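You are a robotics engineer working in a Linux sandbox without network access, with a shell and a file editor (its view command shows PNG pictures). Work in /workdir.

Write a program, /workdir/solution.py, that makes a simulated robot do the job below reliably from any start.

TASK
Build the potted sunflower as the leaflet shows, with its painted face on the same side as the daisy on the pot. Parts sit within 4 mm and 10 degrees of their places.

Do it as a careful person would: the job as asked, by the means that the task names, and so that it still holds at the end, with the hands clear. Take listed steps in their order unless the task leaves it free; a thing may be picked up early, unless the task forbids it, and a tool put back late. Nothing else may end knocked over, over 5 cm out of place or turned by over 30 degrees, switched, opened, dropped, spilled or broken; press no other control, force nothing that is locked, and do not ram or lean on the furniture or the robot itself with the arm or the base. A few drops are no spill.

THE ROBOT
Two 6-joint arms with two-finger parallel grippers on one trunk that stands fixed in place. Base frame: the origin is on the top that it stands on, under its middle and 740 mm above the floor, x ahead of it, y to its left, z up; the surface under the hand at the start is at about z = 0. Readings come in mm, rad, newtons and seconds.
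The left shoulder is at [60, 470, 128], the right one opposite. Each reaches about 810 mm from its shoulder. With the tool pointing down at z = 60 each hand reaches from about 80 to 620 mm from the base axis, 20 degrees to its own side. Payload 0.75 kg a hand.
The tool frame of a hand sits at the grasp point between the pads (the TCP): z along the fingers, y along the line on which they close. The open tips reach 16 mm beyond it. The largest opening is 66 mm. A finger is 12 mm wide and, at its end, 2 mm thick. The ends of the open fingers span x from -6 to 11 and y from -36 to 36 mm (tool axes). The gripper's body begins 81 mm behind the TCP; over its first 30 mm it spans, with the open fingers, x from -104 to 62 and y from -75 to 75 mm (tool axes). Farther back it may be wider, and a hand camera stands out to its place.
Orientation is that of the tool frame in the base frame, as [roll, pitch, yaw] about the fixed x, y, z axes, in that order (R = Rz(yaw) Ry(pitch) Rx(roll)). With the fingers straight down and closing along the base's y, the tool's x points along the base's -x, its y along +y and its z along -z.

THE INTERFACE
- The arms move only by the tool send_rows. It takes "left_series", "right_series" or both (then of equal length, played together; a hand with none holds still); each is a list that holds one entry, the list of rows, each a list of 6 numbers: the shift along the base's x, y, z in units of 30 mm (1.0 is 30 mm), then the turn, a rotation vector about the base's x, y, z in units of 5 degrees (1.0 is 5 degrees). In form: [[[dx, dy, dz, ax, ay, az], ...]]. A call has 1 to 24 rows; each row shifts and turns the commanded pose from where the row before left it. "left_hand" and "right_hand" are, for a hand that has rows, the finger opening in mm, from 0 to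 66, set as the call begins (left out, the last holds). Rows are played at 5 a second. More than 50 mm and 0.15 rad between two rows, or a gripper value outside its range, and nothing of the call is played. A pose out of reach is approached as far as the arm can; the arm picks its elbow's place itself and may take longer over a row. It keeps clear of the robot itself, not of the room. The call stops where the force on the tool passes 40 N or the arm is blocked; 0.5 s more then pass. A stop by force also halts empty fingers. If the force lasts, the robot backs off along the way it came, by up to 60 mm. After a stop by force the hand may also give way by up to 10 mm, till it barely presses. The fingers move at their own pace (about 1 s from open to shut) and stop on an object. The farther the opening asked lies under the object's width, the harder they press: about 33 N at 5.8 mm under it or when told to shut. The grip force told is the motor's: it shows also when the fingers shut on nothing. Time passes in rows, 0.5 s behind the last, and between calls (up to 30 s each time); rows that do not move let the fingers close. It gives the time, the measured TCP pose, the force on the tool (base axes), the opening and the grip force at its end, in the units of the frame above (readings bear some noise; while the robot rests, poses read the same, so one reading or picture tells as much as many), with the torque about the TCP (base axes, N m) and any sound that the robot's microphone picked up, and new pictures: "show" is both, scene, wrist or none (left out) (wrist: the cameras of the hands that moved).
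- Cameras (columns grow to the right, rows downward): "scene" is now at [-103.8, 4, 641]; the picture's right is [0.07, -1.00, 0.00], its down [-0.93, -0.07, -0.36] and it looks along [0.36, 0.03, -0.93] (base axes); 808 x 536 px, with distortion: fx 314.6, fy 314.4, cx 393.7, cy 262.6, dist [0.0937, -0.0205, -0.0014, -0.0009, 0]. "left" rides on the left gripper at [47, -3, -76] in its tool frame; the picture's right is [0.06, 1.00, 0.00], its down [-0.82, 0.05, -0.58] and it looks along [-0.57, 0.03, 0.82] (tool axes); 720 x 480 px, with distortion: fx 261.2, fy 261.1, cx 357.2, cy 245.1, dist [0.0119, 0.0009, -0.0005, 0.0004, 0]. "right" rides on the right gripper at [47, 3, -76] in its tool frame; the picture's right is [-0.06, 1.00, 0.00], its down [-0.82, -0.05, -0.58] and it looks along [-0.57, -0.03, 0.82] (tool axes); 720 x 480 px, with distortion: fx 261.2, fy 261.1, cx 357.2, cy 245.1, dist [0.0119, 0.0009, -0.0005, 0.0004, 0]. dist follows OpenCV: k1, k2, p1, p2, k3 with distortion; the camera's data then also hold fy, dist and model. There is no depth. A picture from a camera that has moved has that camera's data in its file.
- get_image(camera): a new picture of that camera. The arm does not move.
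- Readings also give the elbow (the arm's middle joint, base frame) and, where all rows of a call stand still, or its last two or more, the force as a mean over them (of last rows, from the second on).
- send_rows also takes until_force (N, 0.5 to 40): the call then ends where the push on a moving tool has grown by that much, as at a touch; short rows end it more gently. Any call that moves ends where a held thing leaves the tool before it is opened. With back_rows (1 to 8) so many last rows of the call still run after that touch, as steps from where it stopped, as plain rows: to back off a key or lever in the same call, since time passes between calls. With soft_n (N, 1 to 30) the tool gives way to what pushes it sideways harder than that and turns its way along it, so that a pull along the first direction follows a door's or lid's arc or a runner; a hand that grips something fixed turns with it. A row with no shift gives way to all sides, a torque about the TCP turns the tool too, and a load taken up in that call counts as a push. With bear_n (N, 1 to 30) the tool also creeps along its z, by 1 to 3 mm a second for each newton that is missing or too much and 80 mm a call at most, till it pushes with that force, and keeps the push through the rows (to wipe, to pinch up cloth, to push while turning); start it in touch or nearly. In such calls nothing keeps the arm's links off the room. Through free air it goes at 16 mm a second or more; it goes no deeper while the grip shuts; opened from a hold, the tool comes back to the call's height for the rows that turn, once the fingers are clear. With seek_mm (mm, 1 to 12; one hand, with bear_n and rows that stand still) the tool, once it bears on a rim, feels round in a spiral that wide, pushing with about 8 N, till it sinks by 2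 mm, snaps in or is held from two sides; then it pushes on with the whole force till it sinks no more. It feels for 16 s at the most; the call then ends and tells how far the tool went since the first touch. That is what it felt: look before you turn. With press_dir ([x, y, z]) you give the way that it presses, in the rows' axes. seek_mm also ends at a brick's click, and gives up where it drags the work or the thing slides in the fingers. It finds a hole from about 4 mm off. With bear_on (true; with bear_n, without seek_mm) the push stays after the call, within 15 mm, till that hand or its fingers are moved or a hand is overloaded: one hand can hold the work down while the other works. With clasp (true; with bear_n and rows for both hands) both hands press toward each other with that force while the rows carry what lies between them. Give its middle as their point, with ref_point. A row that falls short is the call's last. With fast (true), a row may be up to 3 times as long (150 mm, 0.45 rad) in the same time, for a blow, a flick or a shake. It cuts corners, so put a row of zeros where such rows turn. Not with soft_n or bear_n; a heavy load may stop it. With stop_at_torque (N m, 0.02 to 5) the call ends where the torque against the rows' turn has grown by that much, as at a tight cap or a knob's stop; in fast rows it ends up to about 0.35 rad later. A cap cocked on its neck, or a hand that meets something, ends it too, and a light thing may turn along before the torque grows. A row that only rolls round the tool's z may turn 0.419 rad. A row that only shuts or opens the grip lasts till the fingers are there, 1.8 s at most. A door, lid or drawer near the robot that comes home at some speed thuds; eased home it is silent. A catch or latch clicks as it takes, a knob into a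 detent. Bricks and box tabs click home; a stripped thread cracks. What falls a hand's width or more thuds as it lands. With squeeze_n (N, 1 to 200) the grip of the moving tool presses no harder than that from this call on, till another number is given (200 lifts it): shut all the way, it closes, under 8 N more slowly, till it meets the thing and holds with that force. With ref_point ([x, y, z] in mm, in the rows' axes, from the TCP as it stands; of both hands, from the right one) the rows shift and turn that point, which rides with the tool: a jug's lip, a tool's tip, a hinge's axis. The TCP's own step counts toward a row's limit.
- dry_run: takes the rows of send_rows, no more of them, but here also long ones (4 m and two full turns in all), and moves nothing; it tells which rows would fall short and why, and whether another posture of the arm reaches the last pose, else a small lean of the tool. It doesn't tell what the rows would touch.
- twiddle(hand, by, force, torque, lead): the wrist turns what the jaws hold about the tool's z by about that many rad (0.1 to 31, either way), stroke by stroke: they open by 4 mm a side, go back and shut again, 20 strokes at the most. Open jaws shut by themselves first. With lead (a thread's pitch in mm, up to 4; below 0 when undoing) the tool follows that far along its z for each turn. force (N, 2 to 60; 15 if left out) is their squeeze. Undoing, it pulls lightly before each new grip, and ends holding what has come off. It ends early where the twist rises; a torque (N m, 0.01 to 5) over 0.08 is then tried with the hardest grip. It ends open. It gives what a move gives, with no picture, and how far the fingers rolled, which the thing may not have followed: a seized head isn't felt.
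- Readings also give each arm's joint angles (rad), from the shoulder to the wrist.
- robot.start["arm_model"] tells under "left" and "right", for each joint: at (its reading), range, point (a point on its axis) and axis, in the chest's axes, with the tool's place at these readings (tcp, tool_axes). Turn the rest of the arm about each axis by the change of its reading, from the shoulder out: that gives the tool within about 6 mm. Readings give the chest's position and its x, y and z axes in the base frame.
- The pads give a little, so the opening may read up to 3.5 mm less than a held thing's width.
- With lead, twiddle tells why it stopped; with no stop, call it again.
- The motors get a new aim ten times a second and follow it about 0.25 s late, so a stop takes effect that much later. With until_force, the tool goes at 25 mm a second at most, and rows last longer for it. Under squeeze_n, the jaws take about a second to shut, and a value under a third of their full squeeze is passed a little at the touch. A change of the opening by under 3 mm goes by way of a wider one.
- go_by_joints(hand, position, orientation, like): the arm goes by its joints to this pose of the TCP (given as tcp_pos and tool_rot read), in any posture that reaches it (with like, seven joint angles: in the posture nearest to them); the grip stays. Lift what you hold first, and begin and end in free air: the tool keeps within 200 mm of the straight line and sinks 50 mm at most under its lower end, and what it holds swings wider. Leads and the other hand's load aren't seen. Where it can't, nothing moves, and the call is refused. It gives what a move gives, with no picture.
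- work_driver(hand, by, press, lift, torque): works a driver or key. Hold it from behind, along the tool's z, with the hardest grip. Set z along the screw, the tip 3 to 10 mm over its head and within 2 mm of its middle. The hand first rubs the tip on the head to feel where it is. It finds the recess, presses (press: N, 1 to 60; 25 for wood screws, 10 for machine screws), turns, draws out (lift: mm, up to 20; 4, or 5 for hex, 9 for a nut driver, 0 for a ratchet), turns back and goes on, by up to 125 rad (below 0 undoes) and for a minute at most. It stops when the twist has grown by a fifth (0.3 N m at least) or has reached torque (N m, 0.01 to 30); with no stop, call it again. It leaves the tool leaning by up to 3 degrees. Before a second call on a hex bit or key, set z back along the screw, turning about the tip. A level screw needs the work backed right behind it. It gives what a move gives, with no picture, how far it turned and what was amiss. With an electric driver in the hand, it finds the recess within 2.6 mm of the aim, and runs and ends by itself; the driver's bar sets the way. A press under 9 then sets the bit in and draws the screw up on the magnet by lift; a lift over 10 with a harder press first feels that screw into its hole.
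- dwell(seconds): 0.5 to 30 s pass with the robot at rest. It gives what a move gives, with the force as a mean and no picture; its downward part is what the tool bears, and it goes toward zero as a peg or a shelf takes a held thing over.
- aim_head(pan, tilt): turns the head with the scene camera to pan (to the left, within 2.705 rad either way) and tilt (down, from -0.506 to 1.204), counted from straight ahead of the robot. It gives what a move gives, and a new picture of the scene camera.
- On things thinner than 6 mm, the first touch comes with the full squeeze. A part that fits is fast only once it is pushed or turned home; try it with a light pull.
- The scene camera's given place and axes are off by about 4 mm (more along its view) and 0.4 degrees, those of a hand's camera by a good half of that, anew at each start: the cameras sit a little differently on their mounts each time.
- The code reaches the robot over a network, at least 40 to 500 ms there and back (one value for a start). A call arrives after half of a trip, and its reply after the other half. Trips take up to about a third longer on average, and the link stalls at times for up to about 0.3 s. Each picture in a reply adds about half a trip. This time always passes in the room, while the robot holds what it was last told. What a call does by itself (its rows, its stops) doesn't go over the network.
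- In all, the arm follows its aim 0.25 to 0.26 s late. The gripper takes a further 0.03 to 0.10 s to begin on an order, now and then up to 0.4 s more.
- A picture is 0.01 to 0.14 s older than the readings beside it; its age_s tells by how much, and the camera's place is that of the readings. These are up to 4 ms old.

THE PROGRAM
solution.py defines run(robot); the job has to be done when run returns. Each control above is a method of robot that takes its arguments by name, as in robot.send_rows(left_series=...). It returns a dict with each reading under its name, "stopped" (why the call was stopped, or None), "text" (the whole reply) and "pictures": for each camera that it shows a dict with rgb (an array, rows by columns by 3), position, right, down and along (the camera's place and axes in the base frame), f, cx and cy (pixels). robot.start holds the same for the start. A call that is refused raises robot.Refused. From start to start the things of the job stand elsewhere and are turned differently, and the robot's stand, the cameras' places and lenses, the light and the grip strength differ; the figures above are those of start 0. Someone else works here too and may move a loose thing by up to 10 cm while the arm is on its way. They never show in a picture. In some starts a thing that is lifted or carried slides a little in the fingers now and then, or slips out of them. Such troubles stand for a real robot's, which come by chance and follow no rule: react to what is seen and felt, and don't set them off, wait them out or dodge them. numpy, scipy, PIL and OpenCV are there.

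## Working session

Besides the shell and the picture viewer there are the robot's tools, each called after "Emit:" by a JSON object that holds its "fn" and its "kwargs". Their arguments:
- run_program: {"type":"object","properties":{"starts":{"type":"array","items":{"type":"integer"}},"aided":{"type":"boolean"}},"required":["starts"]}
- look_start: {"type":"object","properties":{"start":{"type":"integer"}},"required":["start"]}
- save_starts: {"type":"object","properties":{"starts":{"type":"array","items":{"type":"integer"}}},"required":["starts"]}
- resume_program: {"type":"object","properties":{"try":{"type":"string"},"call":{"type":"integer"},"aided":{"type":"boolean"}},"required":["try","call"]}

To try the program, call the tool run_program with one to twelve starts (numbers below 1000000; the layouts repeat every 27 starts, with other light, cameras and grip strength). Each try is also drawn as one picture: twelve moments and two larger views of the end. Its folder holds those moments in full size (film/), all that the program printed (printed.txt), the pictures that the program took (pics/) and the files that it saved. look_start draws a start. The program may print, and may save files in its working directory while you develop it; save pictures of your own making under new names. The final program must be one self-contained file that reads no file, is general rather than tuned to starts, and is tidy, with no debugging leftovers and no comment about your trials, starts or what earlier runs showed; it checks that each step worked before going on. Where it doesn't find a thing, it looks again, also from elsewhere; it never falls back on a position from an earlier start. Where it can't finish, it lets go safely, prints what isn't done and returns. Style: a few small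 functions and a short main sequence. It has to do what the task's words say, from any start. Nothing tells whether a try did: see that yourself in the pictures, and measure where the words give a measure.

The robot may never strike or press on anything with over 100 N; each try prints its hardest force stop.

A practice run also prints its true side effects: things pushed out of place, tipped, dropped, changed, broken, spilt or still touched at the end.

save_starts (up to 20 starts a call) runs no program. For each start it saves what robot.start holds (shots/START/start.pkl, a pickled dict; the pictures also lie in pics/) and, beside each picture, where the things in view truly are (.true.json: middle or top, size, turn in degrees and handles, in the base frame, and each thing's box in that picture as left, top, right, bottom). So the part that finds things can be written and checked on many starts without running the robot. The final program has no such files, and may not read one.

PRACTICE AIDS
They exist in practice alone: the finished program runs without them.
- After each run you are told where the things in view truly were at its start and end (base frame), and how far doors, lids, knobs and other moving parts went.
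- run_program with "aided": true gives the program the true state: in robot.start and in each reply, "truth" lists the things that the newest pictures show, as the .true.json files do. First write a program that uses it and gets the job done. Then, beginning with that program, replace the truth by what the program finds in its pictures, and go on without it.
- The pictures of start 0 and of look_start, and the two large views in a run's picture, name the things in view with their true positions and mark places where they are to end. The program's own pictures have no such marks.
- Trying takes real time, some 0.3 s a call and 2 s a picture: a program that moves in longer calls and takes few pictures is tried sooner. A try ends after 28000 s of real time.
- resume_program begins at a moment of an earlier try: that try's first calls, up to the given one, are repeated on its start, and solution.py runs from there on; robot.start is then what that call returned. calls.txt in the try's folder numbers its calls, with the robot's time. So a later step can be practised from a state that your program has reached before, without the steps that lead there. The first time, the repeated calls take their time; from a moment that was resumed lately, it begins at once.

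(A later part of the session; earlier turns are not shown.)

Emit:
{"fn": "run_program", "kwargs": {"starts": [13,0,21,25], "aided": true}}

```text
start 13: the program ran to its end; ended at 879 s after 498 calls; force stops 0; side effects: none; picture: runs/012_start13/film.png
truly, at the start (base frame, mm): daisy pot middle [164.0, 26.0, 36.0], turned -76.0 degrees; square stem middle [194.0, -105.0, 86.0], turned -89.0 degrees; leaf pair middle [189.0, -248.0, 25.0], turned -176.0 degrees; disc clip middle [320.0, -350.0, 21.0], turned -101.0 degrees; sunflower disc middle [154.0, 258.0, 70.0], turned -122.0 degrees; sunflower leaflet middle [380.0, 133.0, 133.0], turned -92.0 degrees; flower parts board middle [144.0, -160.0, 20.0], turned -89.0 degrees; sunflower disc holder middle [156.0, 257.0, 16.0], turned -122.0 degrees
truly, at the end (base frame, mm): daisy pot middle [164.0, 26.0, 36.0], turned -76.0 degrees; square stem middle [165.0, 26.0, 112.0], turned -166.0 degrees; leaf pair middle [165.0, 27.0, 114.0], turned 105.0 degrees; disc clip middle [164.0, 26.0, 192.0], turned 104.0 degrees; sunflower disc middle [167.0, 28.0, 254.0], turned -75.0 degrees; sunflower disc holder middle [158.0, 258.0, 16.0], turned -121.0 degrees; sunflower leaflet middle [380.0, 133.0, 133.0], turned -92.0 degrees; brush box middle [270.0, -723.0, 10.0], turned 1.0 degrees; flower parts board middle [143.0, -164.0, 20.0], turned -89.0 degrees
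the leaves does not sit right; trying again
the clip does not go in; trying again
the clip has to be gripped anew; trying again
the disc does not sit right; trying again
t 879.4 calls 498 cpu 88

start 0: the program ran to its end; ended at 999 s after 548 calls; force stops 0; side effects: none; picture: runs/012_start0/film.png
truly, at the start (base frame, mm): daisy pot middle [147.0, 35.0, 36.0], turned -111.0 degrees; square stem middle [198.0, -115.0, 86.0], turned -90.0 degrees; leaf pair middle [263.0, -324.0, 16.0], turned -53.0 degrees; disc clip middle [3.0, -158.0, 21.0], turned 25.0 degrees; sunflower disc middle [163.0, 242.0, 70.0], turned -67.0 degrees; sunflower leaflet middle [383.0, 70.0, 133.0], turned -83.0 degrees; sunflower disc holder middle [165.0, 243.0, 16.0], turned -67.0 degrees; flower parts board middle [148.0, -170.0, 20.0], turned -90.0 degrees
truly, at the end (base frame, mm): daisy pot middle [147.0, 35.0, 36.0], turned -111.0 degrees; square stem middle [147.0, 35.0, 112.0], turned -21.0 degrees; leaf pair middle [147.0, 35.0, 115.0], turned 70.0 degrees; disc clip middle [238.0, -322.0, 21.0], turned 99.0 degrees; sunflower disc middle [163.0, 242.0, 70.0], turned -67.0 degrees; sunflower disc holder middle [165.0, 243.0, 16.0], turned -67.0 degrees; brush box middle [270.0, -723.0, 10.0], turned 1.0 degrees; flower parts board middle [147.0, -172.0, 20.0], turned -90.0 degrees; sunflower leaflet middle [383.0, 70.0, 133.0], turned -83.0 degrees
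the pot is not where it was seen; trying again
the clip has to be gripped anew; trying again
the clip has to be gripped anew; trying again
the clip has to be gripped anew; trying again
the clip has to be gripped anew; trying again
the clip has to be gripped anew; trying again
the clip has to be gripped anew; trying again
the clip has to be gripped anew; trying again
too many tries have failed; not built: clip, disc
t 999.3 calls 548 cpu 86

start 21: the program ran to its end; ended at 623 s after 354 calls; force stops 0; side effects: none; picture: runs/012_start21/film.png
truly, at the start (base frame, mm): daisy pot middle [177.0, -24.0, 36.0], turned 77.0 degrees; square stem middle [198.0, -165.0, 86.0], turned -90.0 degrees; leaf pair middle [80.0, -185.0, 25.0], turned -15.0 degrees; disc clip middle [297.0, -318.0, 21.0], turned 5.0 degrees; sunflower disc middle [185.0, 190.0, 70.0], turned -111.0 degrees; flower parts board middle [148.0, -220.0, 20.0], turned -90.0 degrees; sunflower disc holder middle [188.0, 189.0, 16.0], turned -111.0 degrees
truly, at the end (base frame, mm): daisy pot middle [177.0, -24.0, 36.0], turned 77.0 degrees; square stem middle [177.0, -24.0, 112.0], turned -13.0 degrees; leaf pair middle [177.0, -24.0, 114.0], turned 77.0 degrees; disc clip middle [178.0, -24.0, 192.0], turned 77.0 degrees; sunflower disc middle [177.0, -24.0, 254.0], turned 78.0 degrees; sunflower disc holder middle [187.0, 191.0, 16.0], turned -111.0 degrees; flower parts board middle [147.0, -221.0, 20.0], turned -90.0 degrees; sunflower leaflet middle [367.0, 72.0, 133.0], turned -92.0 degrees; brush box middle [270.0, -773.0, 10.0], turned 1.0 degrees
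t 622.5 calls 354 cpu 62

start 25: the program ran to its end; ended at 923 s after 359 calls; force stops 0; side effects: none; picture: runs/012_start25/film.png
truly, at the start (base frame, mm): daisy pot middle [187.0, 35.0, 36.0], turned -99.0 degrees; square stem middle [195.0, -123.0, 86.0], turned -93.0 degrees; leaf pair middle [56.0, -136.0, 25.0], turned 179.0 degrees; disc clip middle [156.0, -309.0, 19.0], turned 92.0 degrees; sunflower disc middle [198.0, 291.0, 70.0], turned -57.0 degrees; sunflower leaflet middle [386.0, 43.0, 133.0], turned -88.0 degrees; flower parts board middle [142.0, -175.0, 20.0], turned -93.0 degrees; sunflower disc holder middle [200.0, 292.0, 16.0], turned -57.0 degrees
truly, at the end (base frame, mm): daisy pot middle [187.0, 35.0, 36.0], turned -99.0 degrees; square stem middle [187.0, 35.0, 112.0], turned 171.0 degrees; leaf pair middle [187.0, 35.0, 115.0], turned -95.0 degrees; disc clip middle [156.0, -309.0, 19.0], turned 92.0 degrees; sunflower disc middle [198.0, 291.0, 70.0], turned -57.0 degrees; sunflower disc holder middle [200.0, 292.0, 16.0], turned -57.0 degrees; brush box middle [270.0, -723.0, 10.0], turned 1.0 degrees; flower parts board middle [140.0, -177.0, 20.0], turned -93.0 degrees
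the fingers missed the stem; trying again
the pot is not where it was seen; trying again
the clip is not where it was seen; trying again
the pot is not where it was seen; trying again
the clip is not where it was seen; trying again
the clip is not where it was seen; trying again
the clip is not where it was seen; trying again
the clip is not where it was seen; trying again
the clip is not where it was seen; trying again
too many tries have failed; not built: clip, disc
t 922.8 calls 359 cpu 151
```

```bash
cd /workdir; cut -c1-250 runs/012_start21/log.txt
```

```text
[1 1s] survey [] 2.0s 
[4 7s] survey [] 3.4s  leaflet[-2.2 -3.1 -0.5]y-1.0t0.0/0 pot[-3.3 -1.8  2. ]y-77.0t0.0/0 disc[-3.7  4.1  0. ]y-5.0t0.0/93 leaves[-4.1 -7.1 -5.4]y175.0t0.0/0 stem[-0.9 -7.1  0. ]y90.0t0.0/0 clip[-4.3 -7.1  3.5]y-5.0t0.0/0
[6 16s] fit calibrate ['hand'] 231/287 [-0.1  0.2 -0.1  0.2 -2.  -0. ]
[26 76s] fit calibrate ['hand'] 166/265 [ 0.2 -0.1  0.1 -1.7  1.2  5. ]
[45 134s] fit calibrate ['hand', 'pot'] 231/287 151/168 168/179 210/215 196/201 246/259 197/222 213/238 178/187 165/263 155/178 182/187 213/218 176/187 229/253 176/228 220/245 179/188 [ 0.  -0.   0.9  2.6  2.3  0. ] [-1.   0.  -0.4  1.3  2.1 -0.9] [-
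[45 134s] daisy_turn [] 0.2s 76
[45 134s] fit calibrate ['hand', 'pot'] 233/287 153/169 173/179 214/215 195/201 258/259 199/221 223/238 179/188 164/263 157/177 185/187 218/218 177/185 247/252 173/229 226/243 179/187 [-0.  -0.   0.8 -0.2  0.5  0. ] [-1.   0.  -0.4  1.3  2.1 -0.9] [-
[45 134s] calibrate [] 15.2s  pot[-1.2  0.5  2.1]y0.6t0.0/0
[46 140s] find_wall [] 0.1s [680 592]
[46 140s] prepare [] 20.9s 
[47 141s] survey [] 4.0s  leaflet[-2.2 -3.  -0.5]y-1.0t0.0/0 pot[-3.5 -1.7  2. ]y-77.0t0.0/0 disc[-3.9  3.8  0. ]y-5.0t0.0/93 leaves[-4.2 -7.1 -5.4]y175.0t0.0/0 stem[-1.3 -7.   0. ]y90.0t0.0/0 clip[-4.3 -7.2  3.5]y-5.0t0.0/0
[55 166s] fit locate ['stem', 'stem'] 90/128 134/183 129/163 [-0.   0.1  1.4  0.5  8.5 -1.4]
[55 166s] locate ['stem'] 1.1s  stem[-0.8  1.5 -1.4]y91.4t0.1/0
[55 166s] choose_grasp ['stem'] 0.1s right width 10 back 0 worth 3 lean 0
[57 170s]   settle right (2, 5) -> None 1 calls, miss [-0.6 -0.3  0.1 -0.2 -0.4 -2.7] w 65.8
[58 171s] fit pick ['stem'] 68/82 [ 0.1 -0.2 -0.4 -0.3  0.  -0.2]
[65 178s]   glide right (12,) -> True 6 calls, miss [-0.2 -0.  -0.3  0.5 -0.8  0.3] w 25.8
[70 183s]   settle right () -> None 5 calls, miss [ 0.1  0.  -0.1  0.3 -0.3 -1.2] w 25.8
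[72 186s]    TRUTH square stem [198.0, -165.0, 86.0] -90.0 0 -> [197.0, -168.0, 86.0] -90.0 1
[73 187s]    TRUTH square stem [197.0, -168.0, 86.0] -90.0 1 -> [196.0, -167.0, 91.0] -89.0 1
[74 188s]    TRUTH square stem [196.0, -167.0, 91.0] -89.0 1 -> [196.0, -167.0, 99.0] -89.0 1
[75 188s]    TRUTH square stem [196.0, -167.0, 99.0] -89.0 1 -> [197.0, -166.0, 107.0] -89.0 1
[76 189s]    TRUTH square stem [197.0, -166.0, 107.0] -89.0 1 -> [198.0, -164.0, 113.0] -90.0 0
[76 189s]   glide right (6, 22) -> True 5 calls, miss [ 0.2  0.  -0.1 -0.2  0.3 -0.5] w 8.6
[76 189s]       (-1.0 -2.7 -27.5 F-2) (-1.3 -2.0 -23.1 F-3) (-1.3 -1.7 -15.2 F-4) (-1.0 -1.3 -7.4 F-2) (-0.2 0.3 -0.5 F-3)
[77 190s]    TRUTH square stem [198.0, -164.0, 113.0] -90.0 0 -> [198.0, -164.0, 125.0] -90.0 0
[78 191s]    TRUTH square stem [198.0, -164.0, 125.0] -90.0 0 -> [197.0, -165.0, 136.0] -90.0 0
[78 191s]   glide right (15, 22) -> True 2 calls, miss [ 0.3 -0.  -0.1 -0.8 -0.5  0.4] w 8.6
[78 191s] pick ['stem'] 0.4s  pot[-1.2  0.5  2.1]y0.6t0.0/0 stem[-0.8  0.9 -1.3]y90.9t0.2/0
[79 192s] fit place ['stem'] 97/117 [ 0.1  0.4  0.6 -0.2  0.5 -0.1]
[80 196s]    TRUTH square stem [197.0, -165.0, 137.0] -90.0 0 -> [180.0, -25.0, 157.0] -12.0 0
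[81 197s]    TRUTH square stem [180.0, -25.0, 157.0] -12.0 0 -> [179.0, -28.0, 157.0] -12.0 1
[82 198s]    TRUTH square stem [179.0, -28.0, 157.0] -12.0 1 -> [177.0, -25.0, 160.0] -12.0 0
[82 198s]   settle right (2, 4) -> None 2 calls, miss [-0.6  0.2  0.3 -0.9 -0.9 -3. ] w 8.6
[88 214s] fit sight_in ['stem', 'pot'] 113/136 212/220 111/131 187/198 96/101 178/185 [-0.  -0.5  0.6  0.6 -0.4  2.4] [-0.   0.1  0.2 -0.2  0.5  0.4]
[88 214s] sight_in ['stem'] 0.6s  pot[-1.8  0.3  2.4]y0.8t0.1/0 stem[-2.4  0.5 -1.1]y89.3t0.5/0
[89 215s]    TRUTH square stem [177.0, -24.0, 164.0] -12.0 0 -> [177.0, -22.0, 162.0] -12.0 1
[90 216s]   glide right (8,) -> True 2 calls, miss [ 0.8 -0.3 -0.4  0.3  0.5  6.9] w 8.6
[91 217s]    TRUTH square stem [178.0, -23.0, 160.0] -12.0 1 -> [177.0, -24.0, 156.0] -12.0 0
[95 221s]    TRUTH square stem [177.0, -25.0, 152.0] -11.0 1 -> [175.0, -25.0, 149.0] -11.0 1
[97 222s]   settle right (0.7, 2) -> None 7 calls, miss [-0.4  0.1  0.4 -0.8  0.  -2.6] w 8.6
[98 223s] fit sight_in ['stem', 'pot'] 112/136 212/220 110/130 186/197 107/124 175/187 97/102 171/174 [ 0.   0.1 -0.4 -0.3 -0.1 -0.1] [ 0.   0.   0.1  0.2 -0.1  0.2]
[98 223s] sight_in ['stem'] 0.8s  pot[-1.6  0.5  2.6]y0.9t0.1/0 stem[-2.3  0.6 -0.9]y89.6t0.5/1
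[105 230s]   settle right (0.45, 2) -> None 7 calls, miss [-0.2  0.   0.2 -0.3  0.5 -2.2] w 8.6
[107 232s]    TRUTH square stem [177.0, -23.0, 150.0] -11.0 1 -> [177.0, -24.0, 146.0] -12.0 0
[109 234s]    TRUTH square stem [177.0, -23.0, 145.0] -12.0 0 -> [178.0, -24.0, 142.0] -12.0 0
[110 234s]   glide right (2, 7) -> True 5 calls, miss [ 0.1  0.2 -0.2  0.7 -0.1  0.3] w 8.6
[110 234s]       (-0.2 0.6 8.8 F2) (-0.4 0.3 5.8 F3) (0.0 0.8 4.7 F1) (0.4 0.0 1.9 F3) (0.7 -0.1 0.3 F0)
[111 235s]    TRUTH square stem [178.0, -24.0, 141.0] -12.0 0 -> [178.0, -24.0, 135.0] -12.0 0
[112 236s]    TRUTH square stem [178.0, -24.0, 135.0] -12.0 0 -> [178.0, -24.0, 129.0] -12.0 0
[113 237s]    TRUTH square stem [178.0, -24.0, 129.0] -12.0 0 -> [178.0, -25.0, 125.0] -12.0 0
[114 238s]    TRUTH square stem [178.0, -25.0, 125.0] -12.0 0 -> [178.0, -24.0, 120.0] -12.0 0
[114 238s]   glide right (7, 10) -> True 4 calls, miss [ 0.5 -0.2 -0.1  0.5 -0.5  3.6] w 8.6
[114 238s]       (0.5 -0.1 18.1 F1) (0.4 -0.6 12.6 F2) (0.4 -0.8 8.6 F2) (0.5 -0.5 3.6 F1)
[117 241s]    TRUTH square stem [178.0, -24.0, 117.0] -11.0 0 -> [178.0, -25.0, 114.0] -11.0 0
[119 242s]   glide right (3, 10) -> False 5 calls, miss [ 0.8 -0.3  0.2  0.6  0.5 23.3] w 8.6
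[119 242s]       (0.4 -0.7 29.1 F1) (0.3 -0.7 28.6 F1) (0.2 -0.9 25.5 F0) (0.4 -0.3 23.6 F3) (0.6 0.5 23.3 F11)
[126 251s]   glide right (15, 22) -> True 5 calls, miss [-0.1  0.1 -0.1  0.5 -0.9  2. ] w 25.2
[127 253s] let_go ['stem'] 0.1s  stem[-1.9  1.4 -1.1]y90.0t1.1/0
[128 254s] place ['stem'] 5.0s 
[128 254s] fit sight_in ['stem', 'pot'] 119/175 165/175 68/82 174/182 [ 0.2  0.6  0.3 -0.2 -0.   0.7] [-0.  -0.  -0.2  0.3 -0.3 -0.3]
[128 254s] sight_in ['stem'] 0.5s  pot[-1.3  0.8  2.3]y0.7t0.1/0 stem[-1.9  1.2 -0.4]y90.3t0.5/0
[128 254s] is_seated ['stem'] 0.5s True [ 1.  -0.  -0.6] [ 0.2 -0.5  0.6]
[128 254s] add ['stem'] 11.0s 
[132 270s] survey [] 2.6s  leaflet[-2.1 -3.1 -0.5]y-1.0t0.0/0 pot[-3.7 -1.3  2. ]y-77.0t0.0/0 disc[-3.9  3.9  0. ]y-5.0t0.0/93 leaves[-4.6 -7.5 -5.4]y175.0t0.0/0 stem[-1.9  1.2 -0.4]y90.3t0.5/0 clip[-4.3 -7.1  3.5]y-5.0t0.0/0
[138 286s] fit locate ['leaves', 'leaves'] 226/228 163/188 205/223 [ 0.1 -0.1  5.5 -1.  -8.1  3.8]
[138 286s] locate ['leaves'] 1.2s  leaves[-0.8 -0.2 -1.6]y-179.5t0.1/0
[138 286s] choose_grasp ['leaves'] 1.3s right width 24 back 4 worth 3 lean 20
[140 293s]   settle right (2, 5) -> None 1 calls, miss [-0.4 -0.7  0.1 -0.6 -1.7  0.7] w 66.1
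[141 294s] fit pick ['leaves'] 271/272 [-0.2 -0.  -0.2 -0.1  0.4 -0.2]
[145 299s]   glide right (12,) -> True 3 calls, miss [ 0.5  0.1  0.3 -0.1  1.   1.5] w 40.2
[146 300s]   settle right () -> None 1 calls, miss [ 0.1 -0.2  0.   0.9  0.2  0.6] w 40.2
[148 303s]    TRUTH leaf pair [79.0, -187.0, 25.0] -15.0 0 -> [79.0, -190.0, 25.0] -15.0 1
[149 304s]    TRUTH leaf pair [79.0, -190.0, 25.0] -15.0 1 -> [80.0, -192.0, 33.0] -15.0 1
[150 304s]    TRUTH leaf pair [80.0, -192.0, 33.0] -15.0 1 -> [80.0, -189.0, 39.0] -15.0 1
[151 305s]    TRUTH leaf pair [80.0, -189.0, 39.0] -15.0 1 -> [79.0, -188.0, 46.0] -15.0 1
[152 306s]    TRUTH leaf pair [79.0, -188.0, 46.0] -15.0 1 -> [79.0, -187.0, 51.0] -15.0 1
[152 306s]   glide right (6, 22) -> True 5 calls, miss [-0.   0.1 -0.   0.1 -0.5 -1.5] w 22.7
[152 306s]       (0.5 -3.5 -27.3 F-3) (1.4 -4.8 -19.9 F-4) (0.7 -2.8 -13.1 F-3) (0.6 -1.5 -6.5 F-4) (0.1 -0.5 -1.5 F-3)
[153 307s]    TRUTH leaf pair [79.0, -187.0, 51.0] -15.0 1 -> [78.0, -187.0, 55.0] -15.0 1
[153 307s]   glide right (15, 22) -> True 1 calls, miss [-0.  -0.  -0.3  0.1  0.   0.7] w 22.7
[153 307s] pick ['leaves'] 1.8s  leaves[-0.5  0.6 -1.2]y0.1t0.3/1 stem[-1.9  1.2 -0.4]y90.3t0.5/0
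[154 308s] fit place ['leaves'] 266/268 [ 0.3 -0.2 -0.1 -0.3  0.3  0.2]
[155 313s]    TRUTH leaf pair [78.0, -186.0, 55.0] -15.0 1 -> [180.0, -26.0, 226.0] 77.0 1
[156 314s]    TRUTH leaf pair [180.0, -26.0, 226.0] 77.0 1 -> [179.0, -25.0, 222.0] 78.0 1
[156 314s]   settle right (2, 4) -> None 1 calls, miss [ 0.3  0.  -0.1  0.8 -0.4  1.3] w 22.7
[163 335s] fit sight_in ['leaves', 'stem'] 104/129 167/224 107/121 160/167 223/238 0/0 [-0.   0.2 -0.   0.  -0.2 -0.6] [-0.   0.3 -0.1  0.2  0.5 -0.3]
[163 335s] sight_in ['leaves'] 0.5s  leaves[-2.1  1.2 -1. ]y0.5t0.2/0 stem[-2.3  1.5 -0.6]y90.2t0.2/0
[165 337s]    TRUTH leaf pair [178.0, -24.0, 217.0] 78.0 0 -> [178.0, -24.0, 209.0] 78.0 0
[165 337s]   glide right (8,) -> True 2 calls, miss [ 0.3 -0.1  0.3  0.4 -0.4  1.4] w 22.7
[166 338s]   settle right (0.7, 2) -> None 1 calls, miss [ 0.  -0.   0.2  0.3 -0.4  0.2] w 22.7
[167 339s] fit sight_in ['leaves', 'stem'] 103/126 168/224 105/119 161/167 103/121 160/167 221/235 0/0 [ 0.  -0.  -0.   0.1 -0.2 -0.3] [ 0.1 -0.1 -0.2 -0.2 -0.   0.3]
[167 339s] sight_in ['leaves'] 1.0s  leaves[-1.7  0.5 -0.7]y0.5t0.3/0 stem[-2.3  1.3 -0.3]y90.1t0.3/0
[168 341s]   settle right (0.45, 2) -> None 1 calls, miss [-0.1 -0.   0.4 -0.  -0.2  0.8] w 22.7
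[171 344s]    TRUTH leaf pair [178.0, -24.0, 203.0] 78.0 0 -> [178.0, -24.0, 199.0] 78.0 0
[174 346s]   glide right (2, 7) -> True 6 calls, miss [-0.1 -0.1  0.   0.  -0.1  0.5] w 22.7
[174 346s]       (0.3 -0.0 10.0 F1) (0.0 -0.0 8.3 F2) (0.1 -0.0 4.4 F2) (0.1 -0.0 3.8 F2) (-0.1 -0.1 1.8 F2) (0.0 -0.1 0.5 F1)
[175 347s]    TRUTH leaf pair [177.0, -24.0, 195.0] 78.0 0 -> [177.0, -24.0, 189.0] 78.0 0
[176 348s]    TRUTH leaf pair [177.0, -24.0, 189.0] 78.0 0 -> [177.0, -25.0, 182.0] 78.0 0
[177 349s]    TRUTH leaf pair [177.0, -25.0, 182.0] 78.0 0 -> [177.0, -24.0, 176.0] 78.0 0
[178 350s]    TRUTH leaf pair [177.0, -24.0, 176.0] 78.0 0 -> [177.0, -24.0, 168.0] 78.0 0
[179 350s]    TRUTH leaf pair [177.0, -24.0, 168.0] 78.0 0 -> [177.0, -24.0, 161.0] 78.0 0
[180 351s]    TRUTH leaf pair [177.0, -24.0, 161.0] 78.0 0 -> [176.0, -24.0, 155.0] 78.0 0
[181 352s]    TRUTH leaf pair [176.0, -24.0, 155.0] 78.0 0 -> [176.0, -24.0, 148.0] 78.0 0
[182 353s]    TRUTH leaf pair [176.0, -24.0, 148.0] 78.0 0 -> [175.0, -24.0, 140.0] 78.0 0
[183 354s]    TRUTH leaf pair [175.0, -24.0, 140.0] 78.0 0 -> [176.0, -24.0, 133.0] 78.0 0
[184 355s]    TRUTH leaf pair [176.0, -24.0, 133.0] 78.0 0 -> [178.0, -24.0, 127.0] 78.0 0
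[185 356s]    TRUTH leaf pair [178.0, -24.0, 127.0] 78.0 0 -> [178.0, -23.0, 121.0] 78.0 0
[185 356s]   glide right (7, 10) -> True 11 calls, miss [-0.1 -0.2  0.2  0.7  0.7  1. ] w 22.7
[185 356s]       (-0.4 -0.6 69.2 F2) (-0.6 -1.2 62.3 F2) (-0.3 -0.3 56.6 F2) (-0.4 -0.6 48.0 F2) (-0.5 -0.1 41.0 F2) (-1.3 -0.1 34.8 F2) (-1.1 -0.6 27.5 F3) (-1.8 -0.2 20.6 F3) (-1.2 -0.6 13.2 F2) (0.5 -0.1 6.8 F3) (0.7 0.7 1.0 F2)
[186 357s]    TRUTH leaf pair [178.0, -23.0, 121.0] 78.0 0 -> [178.0, -23.0, 117.0] 78.0 0
[190 360s]   glide right (3, 10) -> False 5 calls, miss [ 1.  -0.3 -0.1  1.3  2.3 22.1] w 22.7
[190 360s]       (1.0 0.2 25.1 F1) (0.3 0.9 23.0 F2) (0.6 1.2 22.4 F8) (0.9 1.6 22.1 F11) (1.3 2.3 22.1 F15)
[192 364s]    TRUTH leaf pair [178.0, -21.0, 114.0] 78.0 2 -> [177.0, -24.0, 115.0] 77.0 0
[199 370s]   glide right (15, 22) -> True 7 calls, miss [ 0.1  0.  -0.1 -0.1 -0.8  2.5] w 38.5
[200 372s] let_go ['leaves'] 0.1s  leaves[-0.2  3.5 -1.5]y0.9t1.6/0
[201 373s] place ['leaves'] 3.2s 
[201 373s] fit sight_in ['leaves', 'stem'] 149/185 119/125 163/187 19/24 [-0.3  1.5 -0.1 -2.3  0.4  0.4] [-0.4  0.7 -0.  -0.2 -0.6 -0.1]
[201 373s] sight_in ['leaves'] 0.4s  leaves[-1.1  1.5 -1.2]y0.8t0.0/0 stem[-1.8  0.9 -0.4]y91.0t0.5/0
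[201 373s] is_seated ['leaves'] 0.4s True [ 0.6  0.4 -2.4] [ 0.2 -0.5 -0.3]
[201 373s] add ['leaves'] 12.1s 
[205 386s] survey [] 1.9s  leaflet[-2.2 -3.1 -0.5]y-1.0t0.0/0 pot[-2.7 -1.1  2. ]y-77.0t0.0/0 disc[-3.7  4.   0. ]y-5.0t0.0/93 leaves[-1.1  1.5 -1.2]y0.8t0.0/0 stem[-1.8  0.9 -0.4]y91.0t0.5/0 clip[-4.3 -7.2  3.5]y-5.0t0.0/0
[211 401s] fit locate ['clip', 'clip'] 86/90 105/124 115/122 [ 0.2  0.1  4.4  6.   8.6 -3.5]
[211 401s] locate ['clip'] 1.1s  clip[ 1.7  1.5 -0. ]y-0.6t0.2/0
[211 401s] choose_grasp ['clip'] 0.1s right width 15.5 back 0 worth 3 lean 0
[216 413s]   settle right (2, 5) -> None 3 calls, miss [-0.5  0.2 -0.1 -1.5 -2.1 -2.6] w 65.7
[217 414s] fit pick ['clip'] 111/115 [-0.   0.3  0.3 -0.6  0.4  0.3]
[221 419s]   glide right (12,) -> True 3 calls, miss [ 0.2 -0.2 -0.3  0.6 -0.5  1.1] w 31.5
[225 422s]   settle right () -> None 4 calls, miss [ 0.   0.1 -0.3 -0.1 -1.  -0.2] w 31.5
[227 425s]    TRUTH disc clip [297.0, -319.0, 21.0] 4.0 0 -> [294.0, -321.0, 21.0] 4.0 1
[228 426s]    TRUTH disc clip [294.0, -321.0, 21.0] 4.0 1 -> [294.0, -321.0, 28.0] 4.0 1
[229 427s]    TRUTH disc clip [294.0, -321.0, 28.0] 4.0 1 -> [296.0, -320.0, 36.0] 4.0 0
[230 428s]    TRUTH disc clip [296.0, -320.0, 36.0] 4.0 0 -> [296.0, -319.0, 41.0] 4.0 0
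[231 429s]    TRUTH disc clip [296.0, -319.0, 41.0] 4.0 0 -> [297.0, -319.0, 48.0] 4.0 0
[231 429s]   glide right (6, 22) -> True 5 calls, miss [-0.1  0.2  0.2 -0.9 -0.1 -0.6] w 15.3
[231 429s]       (-2.6 -1.8 -28.0 F-2) (-3.2 -2.6 -21.0 F-3) (-1.1 -0.8 -12.2 F-3) (-1.3 -0.6 -7.0 F-4) (-0.9 -0.1 -0.6 F-3)
[232 430s]   glide right (15, 22) -> True 1 calls, miss [-0.1 -0.   0.1  0.4  0.9 -0.1] w 15.3
[232 430s] pick ['clip'] 0.4s  stem[-1.8  0.9 -0.4]y91.0t0.5/0 clip[0.4 2.  1.1]y0.8t0.4/0
[233 430s] fit place ['clip'] 83/98 [-0.1 -2.7 -0.2  0.8  0.4 -0.6]
[234 434s]    TRUTH disc clip [298.0, -318.0, 51.0] 4.0 0 -> [179.0, -25.0, 221.0] 77.0 3
[235 435s]   settle right (2, 4) -> None 1 calls, miss [-0.3  0.2 -0.2  0.8 -1.5 -0.2] w 15.3
[241 454s] fit sight_in ['clip', 'stem'] 70/77 110/163 41/43 76/106 75/85 10/11 [-0.2  2.4  0.2 -0.4 -0.3  0.4] [ 0.3 -0.2 -0.2 -1.3  0.7  1.4]
[241 454s] sight_in ['clip'] 0.5s  stem[-2.7 -0.2  1. ]y90.8t0.3/0 clip[-1.5  0.7  1.7]y0.6t3.0/3
[242 455s]    TRUTH disc clip [179.0, -23.0, 222.0] 77.0 3 -> [181.0, -21.0, 210.0] 77.0 2
[243 456s]    TRUTH disc clip [181.0, -21.0, 210.0] 77.0 2 -> [178.0, -22.0, 209.0] 77.0 1
[243 456s]   glide right (8,) -> True 2 calls, miss [-0.4 -0.   0.   0.6  2.1 -3.8] w 15.3
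[245 458s]   settle right (0.7, 2) -> None 2 calls, miss [ 0.1 -0.1  0.1 -0.2 -0.2 -0.3] w 15.3
[246 459s] fit sight_in ['clip', 'stem'] 70/77 110/163 42/44 79/106 39/42 74/104 77/86 13/16 [ 0.2  0.1  0.1 -0.2 -0.2  0. ] [ 0.   0.  -0.2  0.1 -0.2 -0.1]
[246 459s] sight_in ['clip'] 0.9s  stem[-2.5 -0.1  0.9]y90.6t0.4/0 clip[-1.3  0.   1.2]y0.8t0.3/1
[254 467s]    TRUTH disc clip [176.0, -23.0, 210.0] 77.0 0 -> [178.0, -25.0, 210.0] 77.0 0
[254 467s]   settle right (0.45, 2) -> None 8 calls, miss [-0.   0.2 -0.2  0.5 -0.3 -0.3] w 15.3
[256 468s]    TRUTH disc clip [178.0, -24.0, 210.0] 77.0 0 -> [178.0, -24.0, 207.0] 77.0 0
[260 472s]    TRUTH disc clip [178.0, -24.0, 202.0] 77.0 0 -> [180.0, -24.0, 198.0] 77.0 0
[260 472s]   glide right (2, 7) -> True 6 calls, miss [-0.2 -0.3 -0.2  2.4 -0.4 -1.3] w 15.3
[260 472s]       (0.5 -0.2 10.4 F2) (0.6 -0.2 7.6 F2) (0.5 -0.3 5.7 F2) (0.5 -0.3 4.9 F2) (0.7 0.0 2.4 F3) (2.4 -0.4 -1.3 F2)
[261 473s]    TRUTH disc clip [180.0, -24.0, 198.0] 77.0 0 -> [179.0, -24.0, 192.0] 77.0 0
[261 473s]   glide right (7, 10) -> True 1 calls, miss [-0.2 -0.3 -0.1  1.3 -0.3 -2.5] w 15.3
[261 473s]       (1.3 -0.3 -2.5 F2)
[265 476s]   glide right (3, 10) -> False 4 calls, miss [ 1.3 -0.4  0.  -0.5 -0.6 24.9] w 15.3
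[265 476s]       (0.3 0.2 25.4 F4) (-0.2 0.3 25.1 F5) (-0.3 -0.1 25.0 F10) (-0.5 -0.6 24.9 F13)
[270 483s]   glide right (15, 22) -> True 3 calls, miss [-0.4  0.1 -0.1  0.3 -1.3 -1.2] w 31.3
[271 486s] let_go ['clip'] 0.1s  clip[-2.7  1.   0.4]y0.7t1.5/0
[272 487s] place ['clip'] 3.4s 
[272 487s] fit sight_in ['clip', 'stem'] 62/62 58/88 96/102 11/12 [ 0.   1.6 -0.2 -0.3 -0.7 -0.2] [ 0.   0.2 -0.4 -0.1  0.8  0.5]
[272 487s] sight_in ['clip'] 0.6s  stem[-2.3 -0.   1.4]y90.3t0.5/0 clip[-2.1  0.3  0.3]y0.5t0.2/0
[272 487s] is_seated ['clip'] 0.6s True [ 0.1 -0.8 -0.7] [-0.1 -0.3  0.2]
[272 487s] add ['clip'] 7.6s 
[275 498s] survey [] 1.7s  leaflet[-2.2 -3.  -0.5]y-1.0t0.0/0 pot[-2.6 -1.   2. ]y-77.0t0.0/0 disc[-3.8  3.9  0. ]y-5.0t0.0/93 leaves[-1.1  0.5 -1.2]y0.8t0.0/0 stem[-2.3 -0.   1.4]y90.3t0.5/0 clip[-2.1  0.3  0.3]y0.5t0.2/0
[283 519s] fit locate ['disc', 'disc'] 125/170 127/157 140/190 [3.1 0.  5.8 2.  2.9 0.1]
[283 519s] shows_face [] 0.0s True
[283 519s] locate ['disc'] 1.7s  disc[-2.1  0.9  0.1]y0.8t3.1/93
[283 519s] choose_grasp ['disc'] 0.2s left width 1.2 back 6 worth 3 lean 15
[286 524s]   settle left (2, 5) -> None 2 calls, miss [-0.1  0.5 -0.2 -1.   1.2  0.7] w 65.8
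[287 525s] fit pick ['disc'] 126/161 [ 1.2 -0.   0.1  0.7  0.4 -0.1]
[295 534s]   glide left (12,) -> True 7 calls, miss [ 0.2 -0.  -0.4 -0.5 -0.3  0.3] w 17.4
[296 535s]   settle left () -> None 1 calls, miss [ 0.2  0.1 -0.3 -0.9  0.1  0.9] w 17.4
[299 539s]    TRUTH sunflower disc [184.0, 192.0, 70.0] -111.0 94 -> [184.0, 196.0, 75.0] -111.0 94
[300 540s]    TRUTH sunflower disc [184.0, 196.0, 75.0] -111.0 94 -> [184.0, 194.0, 83.0] -111.0 94
[301 541s]    TRUTH sunflower disc [184.0, 194.0, 83.0] -111.0 94 -> [184.0, 192.0, 91.0] -111.0 94
[302 542s]    TRUTH sunflower disc [184.0, 192.0, 91.0] -111.0 94 -> [184.0, 191.0, 96.0] -111.0 94
[302 542s]   glide left (6, 22) -> True 5 calls, miss [ 0.1  0.  -0.1 -0.4  0.8 -1.4] w 0.0
[302 542s]       (-0.3 1.4 -27.7 F-1) (-0.7 4.6 -23.5 F-3) (-0.6 2.6 -14.9 F-2) (-0.7 1.7 -7.3 F-2) (-0.4 0.8 -1.4 F-3)
[303 542s]    TRUTH sunflower disc [184.0, 191.0, 96.0] -111.0 94 -> [184.0, 190.0, 109.0] -111.0 94
[303 542s]   glide left (15, 22) -> True 1 calls, miss [-0.2 -0.   0.3 -0.4 -0.5 -0.3] w 0.0
[303 542s] pick ['disc'] 0.7s  disc[-2.7 -0.2  0.7]y1.2t4.5/94 clip[-2.1  0.3  0.3]y0.5t0.2/0
[304 548s]    TRUTH sunflower disc [184.0, 190.0, 109.0] -111.0 94 -> [164.0, 38.0, 291.0] 24.0 85
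[305 550s]    TRUTH sunflower disc [164.0, 38.0, 291.0] 24.0 85 -> [176.0, -24.0, 282.0] 76.0 90
[306 551s]    TRUTH sunflower disc [176.0, -24.0, 282.0] 76.0 90 -> [177.0, -28.0, 275.0] 76.0 91
[307 552s]    TRUTH sunflower disc [177.0, -28.0, 275.0] 76.0 91 -> [178.0, -24.0, 281.0] 77.0 90
[307 552s]   settle left (2, 4) -> None 2 calls, miss [ 0.6  0.1  0.4  0.4  0.6 -2.3] w 0.0
[314 572s] fit sight_in ['disc', 'clip'] 138/173 85/103 141/148 77/104 138/179 20/22 [-0.   4.7  0.4 -1.7  0.7  7. ] [-0.2 -0.2  0.5 -0.2  0.7 -1.5]
[314 572s] sight_in ['disc'] 0.6s  disc[-2.3  0.3 -0.1]y0.4t4.6/90 clip[-2.7  0.3 -1.2]y1.0t0.1/0
[315 574s]    TRUTH sunflower disc [178.0, -22.0, 282.0] 77.0 90 -> [180.0, -20.0, 285.0] 77.0 90
[316 574s]    TRUTH sunflower disc [180.0, -20.0, 285.0] 77.0 90 -> [179.0, -23.0, 280.0] 77.0 90
[316 574s]   glide left (8,) -> True 2 calls, miss [-0.4  0.  -0.2  1.6  1.5  3.7] w 0.0
[318 576s]    TRUTH sunflower disc [178.0, -23.0, 280.0] 78.0 90 -> [178.0, -25.0, 275.0] 78.0 90
[319 577s]   settle left (0.7, 2) -> None 3 calls, miss [ 0.2 -0.   0.3  0.1 -0.  -1.2] w 0.0
[320 578s] fit sight_in ['disc', 'clip'] 138/173 86/103 142/148 79/105 138/152 83/104 141/178 23/25 [-0.  -0.3  0.1 -0.1  0.2  0.1] [ 0.1 -0.   0.3  0.2  0.3 -0. ]
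[320 578s] sight_in ['disc'] 0.8s  disc[-2.   0.5 -0.9]y0.2t0.4/90 clip[-3.   0.6 -1.2]y1.3t0.1/0
[320 578s]   settle left (0.45, 2) -> None 0 calls, miss [ 0.4 -0.1 -0.1  0.  -0.2 -0.2] w 0.0
[321 580s]    TRUTH sunflower disc [177.0, -24.0, 275.0] 78.0 90 -> [178.0, -25.0, 271.0] 78.0 90
[322 581s]    TRUTH sunflower disc [178.0, -25.0, 271.0] 78.0 90 -> [178.0, -26.0, 266.0] 78.0 90
[322 581s]   glide left (2, 7) -> False 2 calls, miss [ 0.9  0.1 -0.1  0.  -2.4  2. ] w 0.0
[322 581s]       (0.1 -1.7 7.0 F3) (0.0 -2.4 2.0 F4)
[324 582s]    TRUTH sunflower disc [177.0, -24.0, 267.0] 77.0 90 -> [176.0, -22.0, 279.0] 77.0 90
[324 582s]   glide left (8,) -> True 2 calls, miss [ 0.   0.1 -0.4 -1.9  1.7  2.5] w 0.0
[325 583s]    TRUTH sunflower disc [176.0, -22.0, 279.0] 77.0 90 -> [176.0, -25.0, 276.0] 77.0 90
[327 585s]    TRUTH sunflower disc [176.0, -25.0, 276.0] 77.0 90 -> [176.0, -22.0, 279.0] 78.0 90
[330 588s]    TRUTH sunflower disc [177.0, -24.0, 280.0] 78.0 90 -> [177.0, -25.0, 274.0] 78.0 90
[331 588s]   settle left (0.7, 2) -> None 7 calls, miss [ 0.1 -0.1  0.1 -0.3 -0.2 -2.2] w 0.0
[332 589s] fit sight_in ['disc', 'clip'] 138/174 85/103 141/148 79/105 139/152 77/95 142/179 23/27 [-0.   0.1 -0.1 -0.2 -0.2 -0.2] [ 0.1  0.   0.2  0.2 -0.   0.1]
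[332 589s] sight_in ['disc'] 0.9s  disc[-2.1  0.6 -0.7]y0.4t0.1/90 clip[-2.9  0.8 -1.2]y1.5t0.1/0
[332 589s]   settle left (0.45, 2) -> None 0 calls, miss [ 0.  -0.1 -0.  -0.4 -0.2 -1. ] w 0.0
[334 592s]    TRUTH sunflower disc [178.0, -25.0, 273.0] 78.0 90 -> [178.0, -26.0, 266.0] 78.0 90
[337 595s]   glide left (2, 7) -> True 5 calls, miss [ 0.4  0.1  0.2 -0.4  0.7 -0.6] w 0.0
[337 595s]       (0.3 -0.8 8.7 F3) (0.2 -1.9 2.7 F5) (0.1 -0.2 2.9 F5) (-0.1 0.3 1.2 F5) (-0.4 0.7 -0.6 F5)
[338 596s]    TRUTH sunflower disc [177.0, -23.0, 263.0] 78.0 90 -> [177.0, -24.0, 258.0] 78.0 90
[338 596s]   glide left (7, 10) -> True 1 calls, miss [-0.1 -0.1  0.2 -0.2 -0.  -0. ] w 0.0
[338 596s]       (-0.2 -0.0 -0.0 F3)
[339 596s]    TRUTH sunflower disc [177.0, -24.0, 258.0] 78.0 90 -> [177.0, -23.0, 254.0] 78.0 90
[344 601s]   glide left (3, 10) -> False 6 calls, miss [-1.8 -0.3  0.1 -0.1  2.6 23.7] w 0.0
[344 601s]       (-0.3 0.6 24.2 F4) (-0.3 0.7 23.7 F6) (-0.3 0.7 23.7 F6) (-0.0 0.8 23.6 F9) (-0.5 1.8 23.8 F11) (-0.1 2.6 23.7 F14)
[346 604s]    TRUTH sunflower disc [178.0, -21.0, 254.0] 78.0 90 -> [177.0, -24.0, 254.0] 78.0 90
[349 606s]   glide left (15, 22) -> True 3 calls, miss [-0.   0.  -0.1 -0.  -0.7 -0.3] w 16.3
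[350 609s] let_go ['disc'] 0.1s  disc[-1.5  3.6 -0.8]y0.3t0.0/90
[351 610s] place ['disc'] 3.5s 
[351 610s] fit sight_in ['disc', 'clip'] 130/175 45/57 184/233 49/49 [-0.  -0.3 -0.1 -2.4 -0.5  0.2] [-0.4  0.2  0.2  0.7 -0.1 -0. ]
[351 610s] sight_in ['disc'] 0.4s  disc[-1.5  1.2 -0.6]y0.2t0.3/90 clip[-2.6  1.4 -1.2]y1.7t0.3/0
[351 610s] is_seated ['disc'] 0.4s True [-0.3 -0.4 -0.9] [ 0.3 -0.5 -0.4]
[351 610s] add ['disc'] 8.2s 
```

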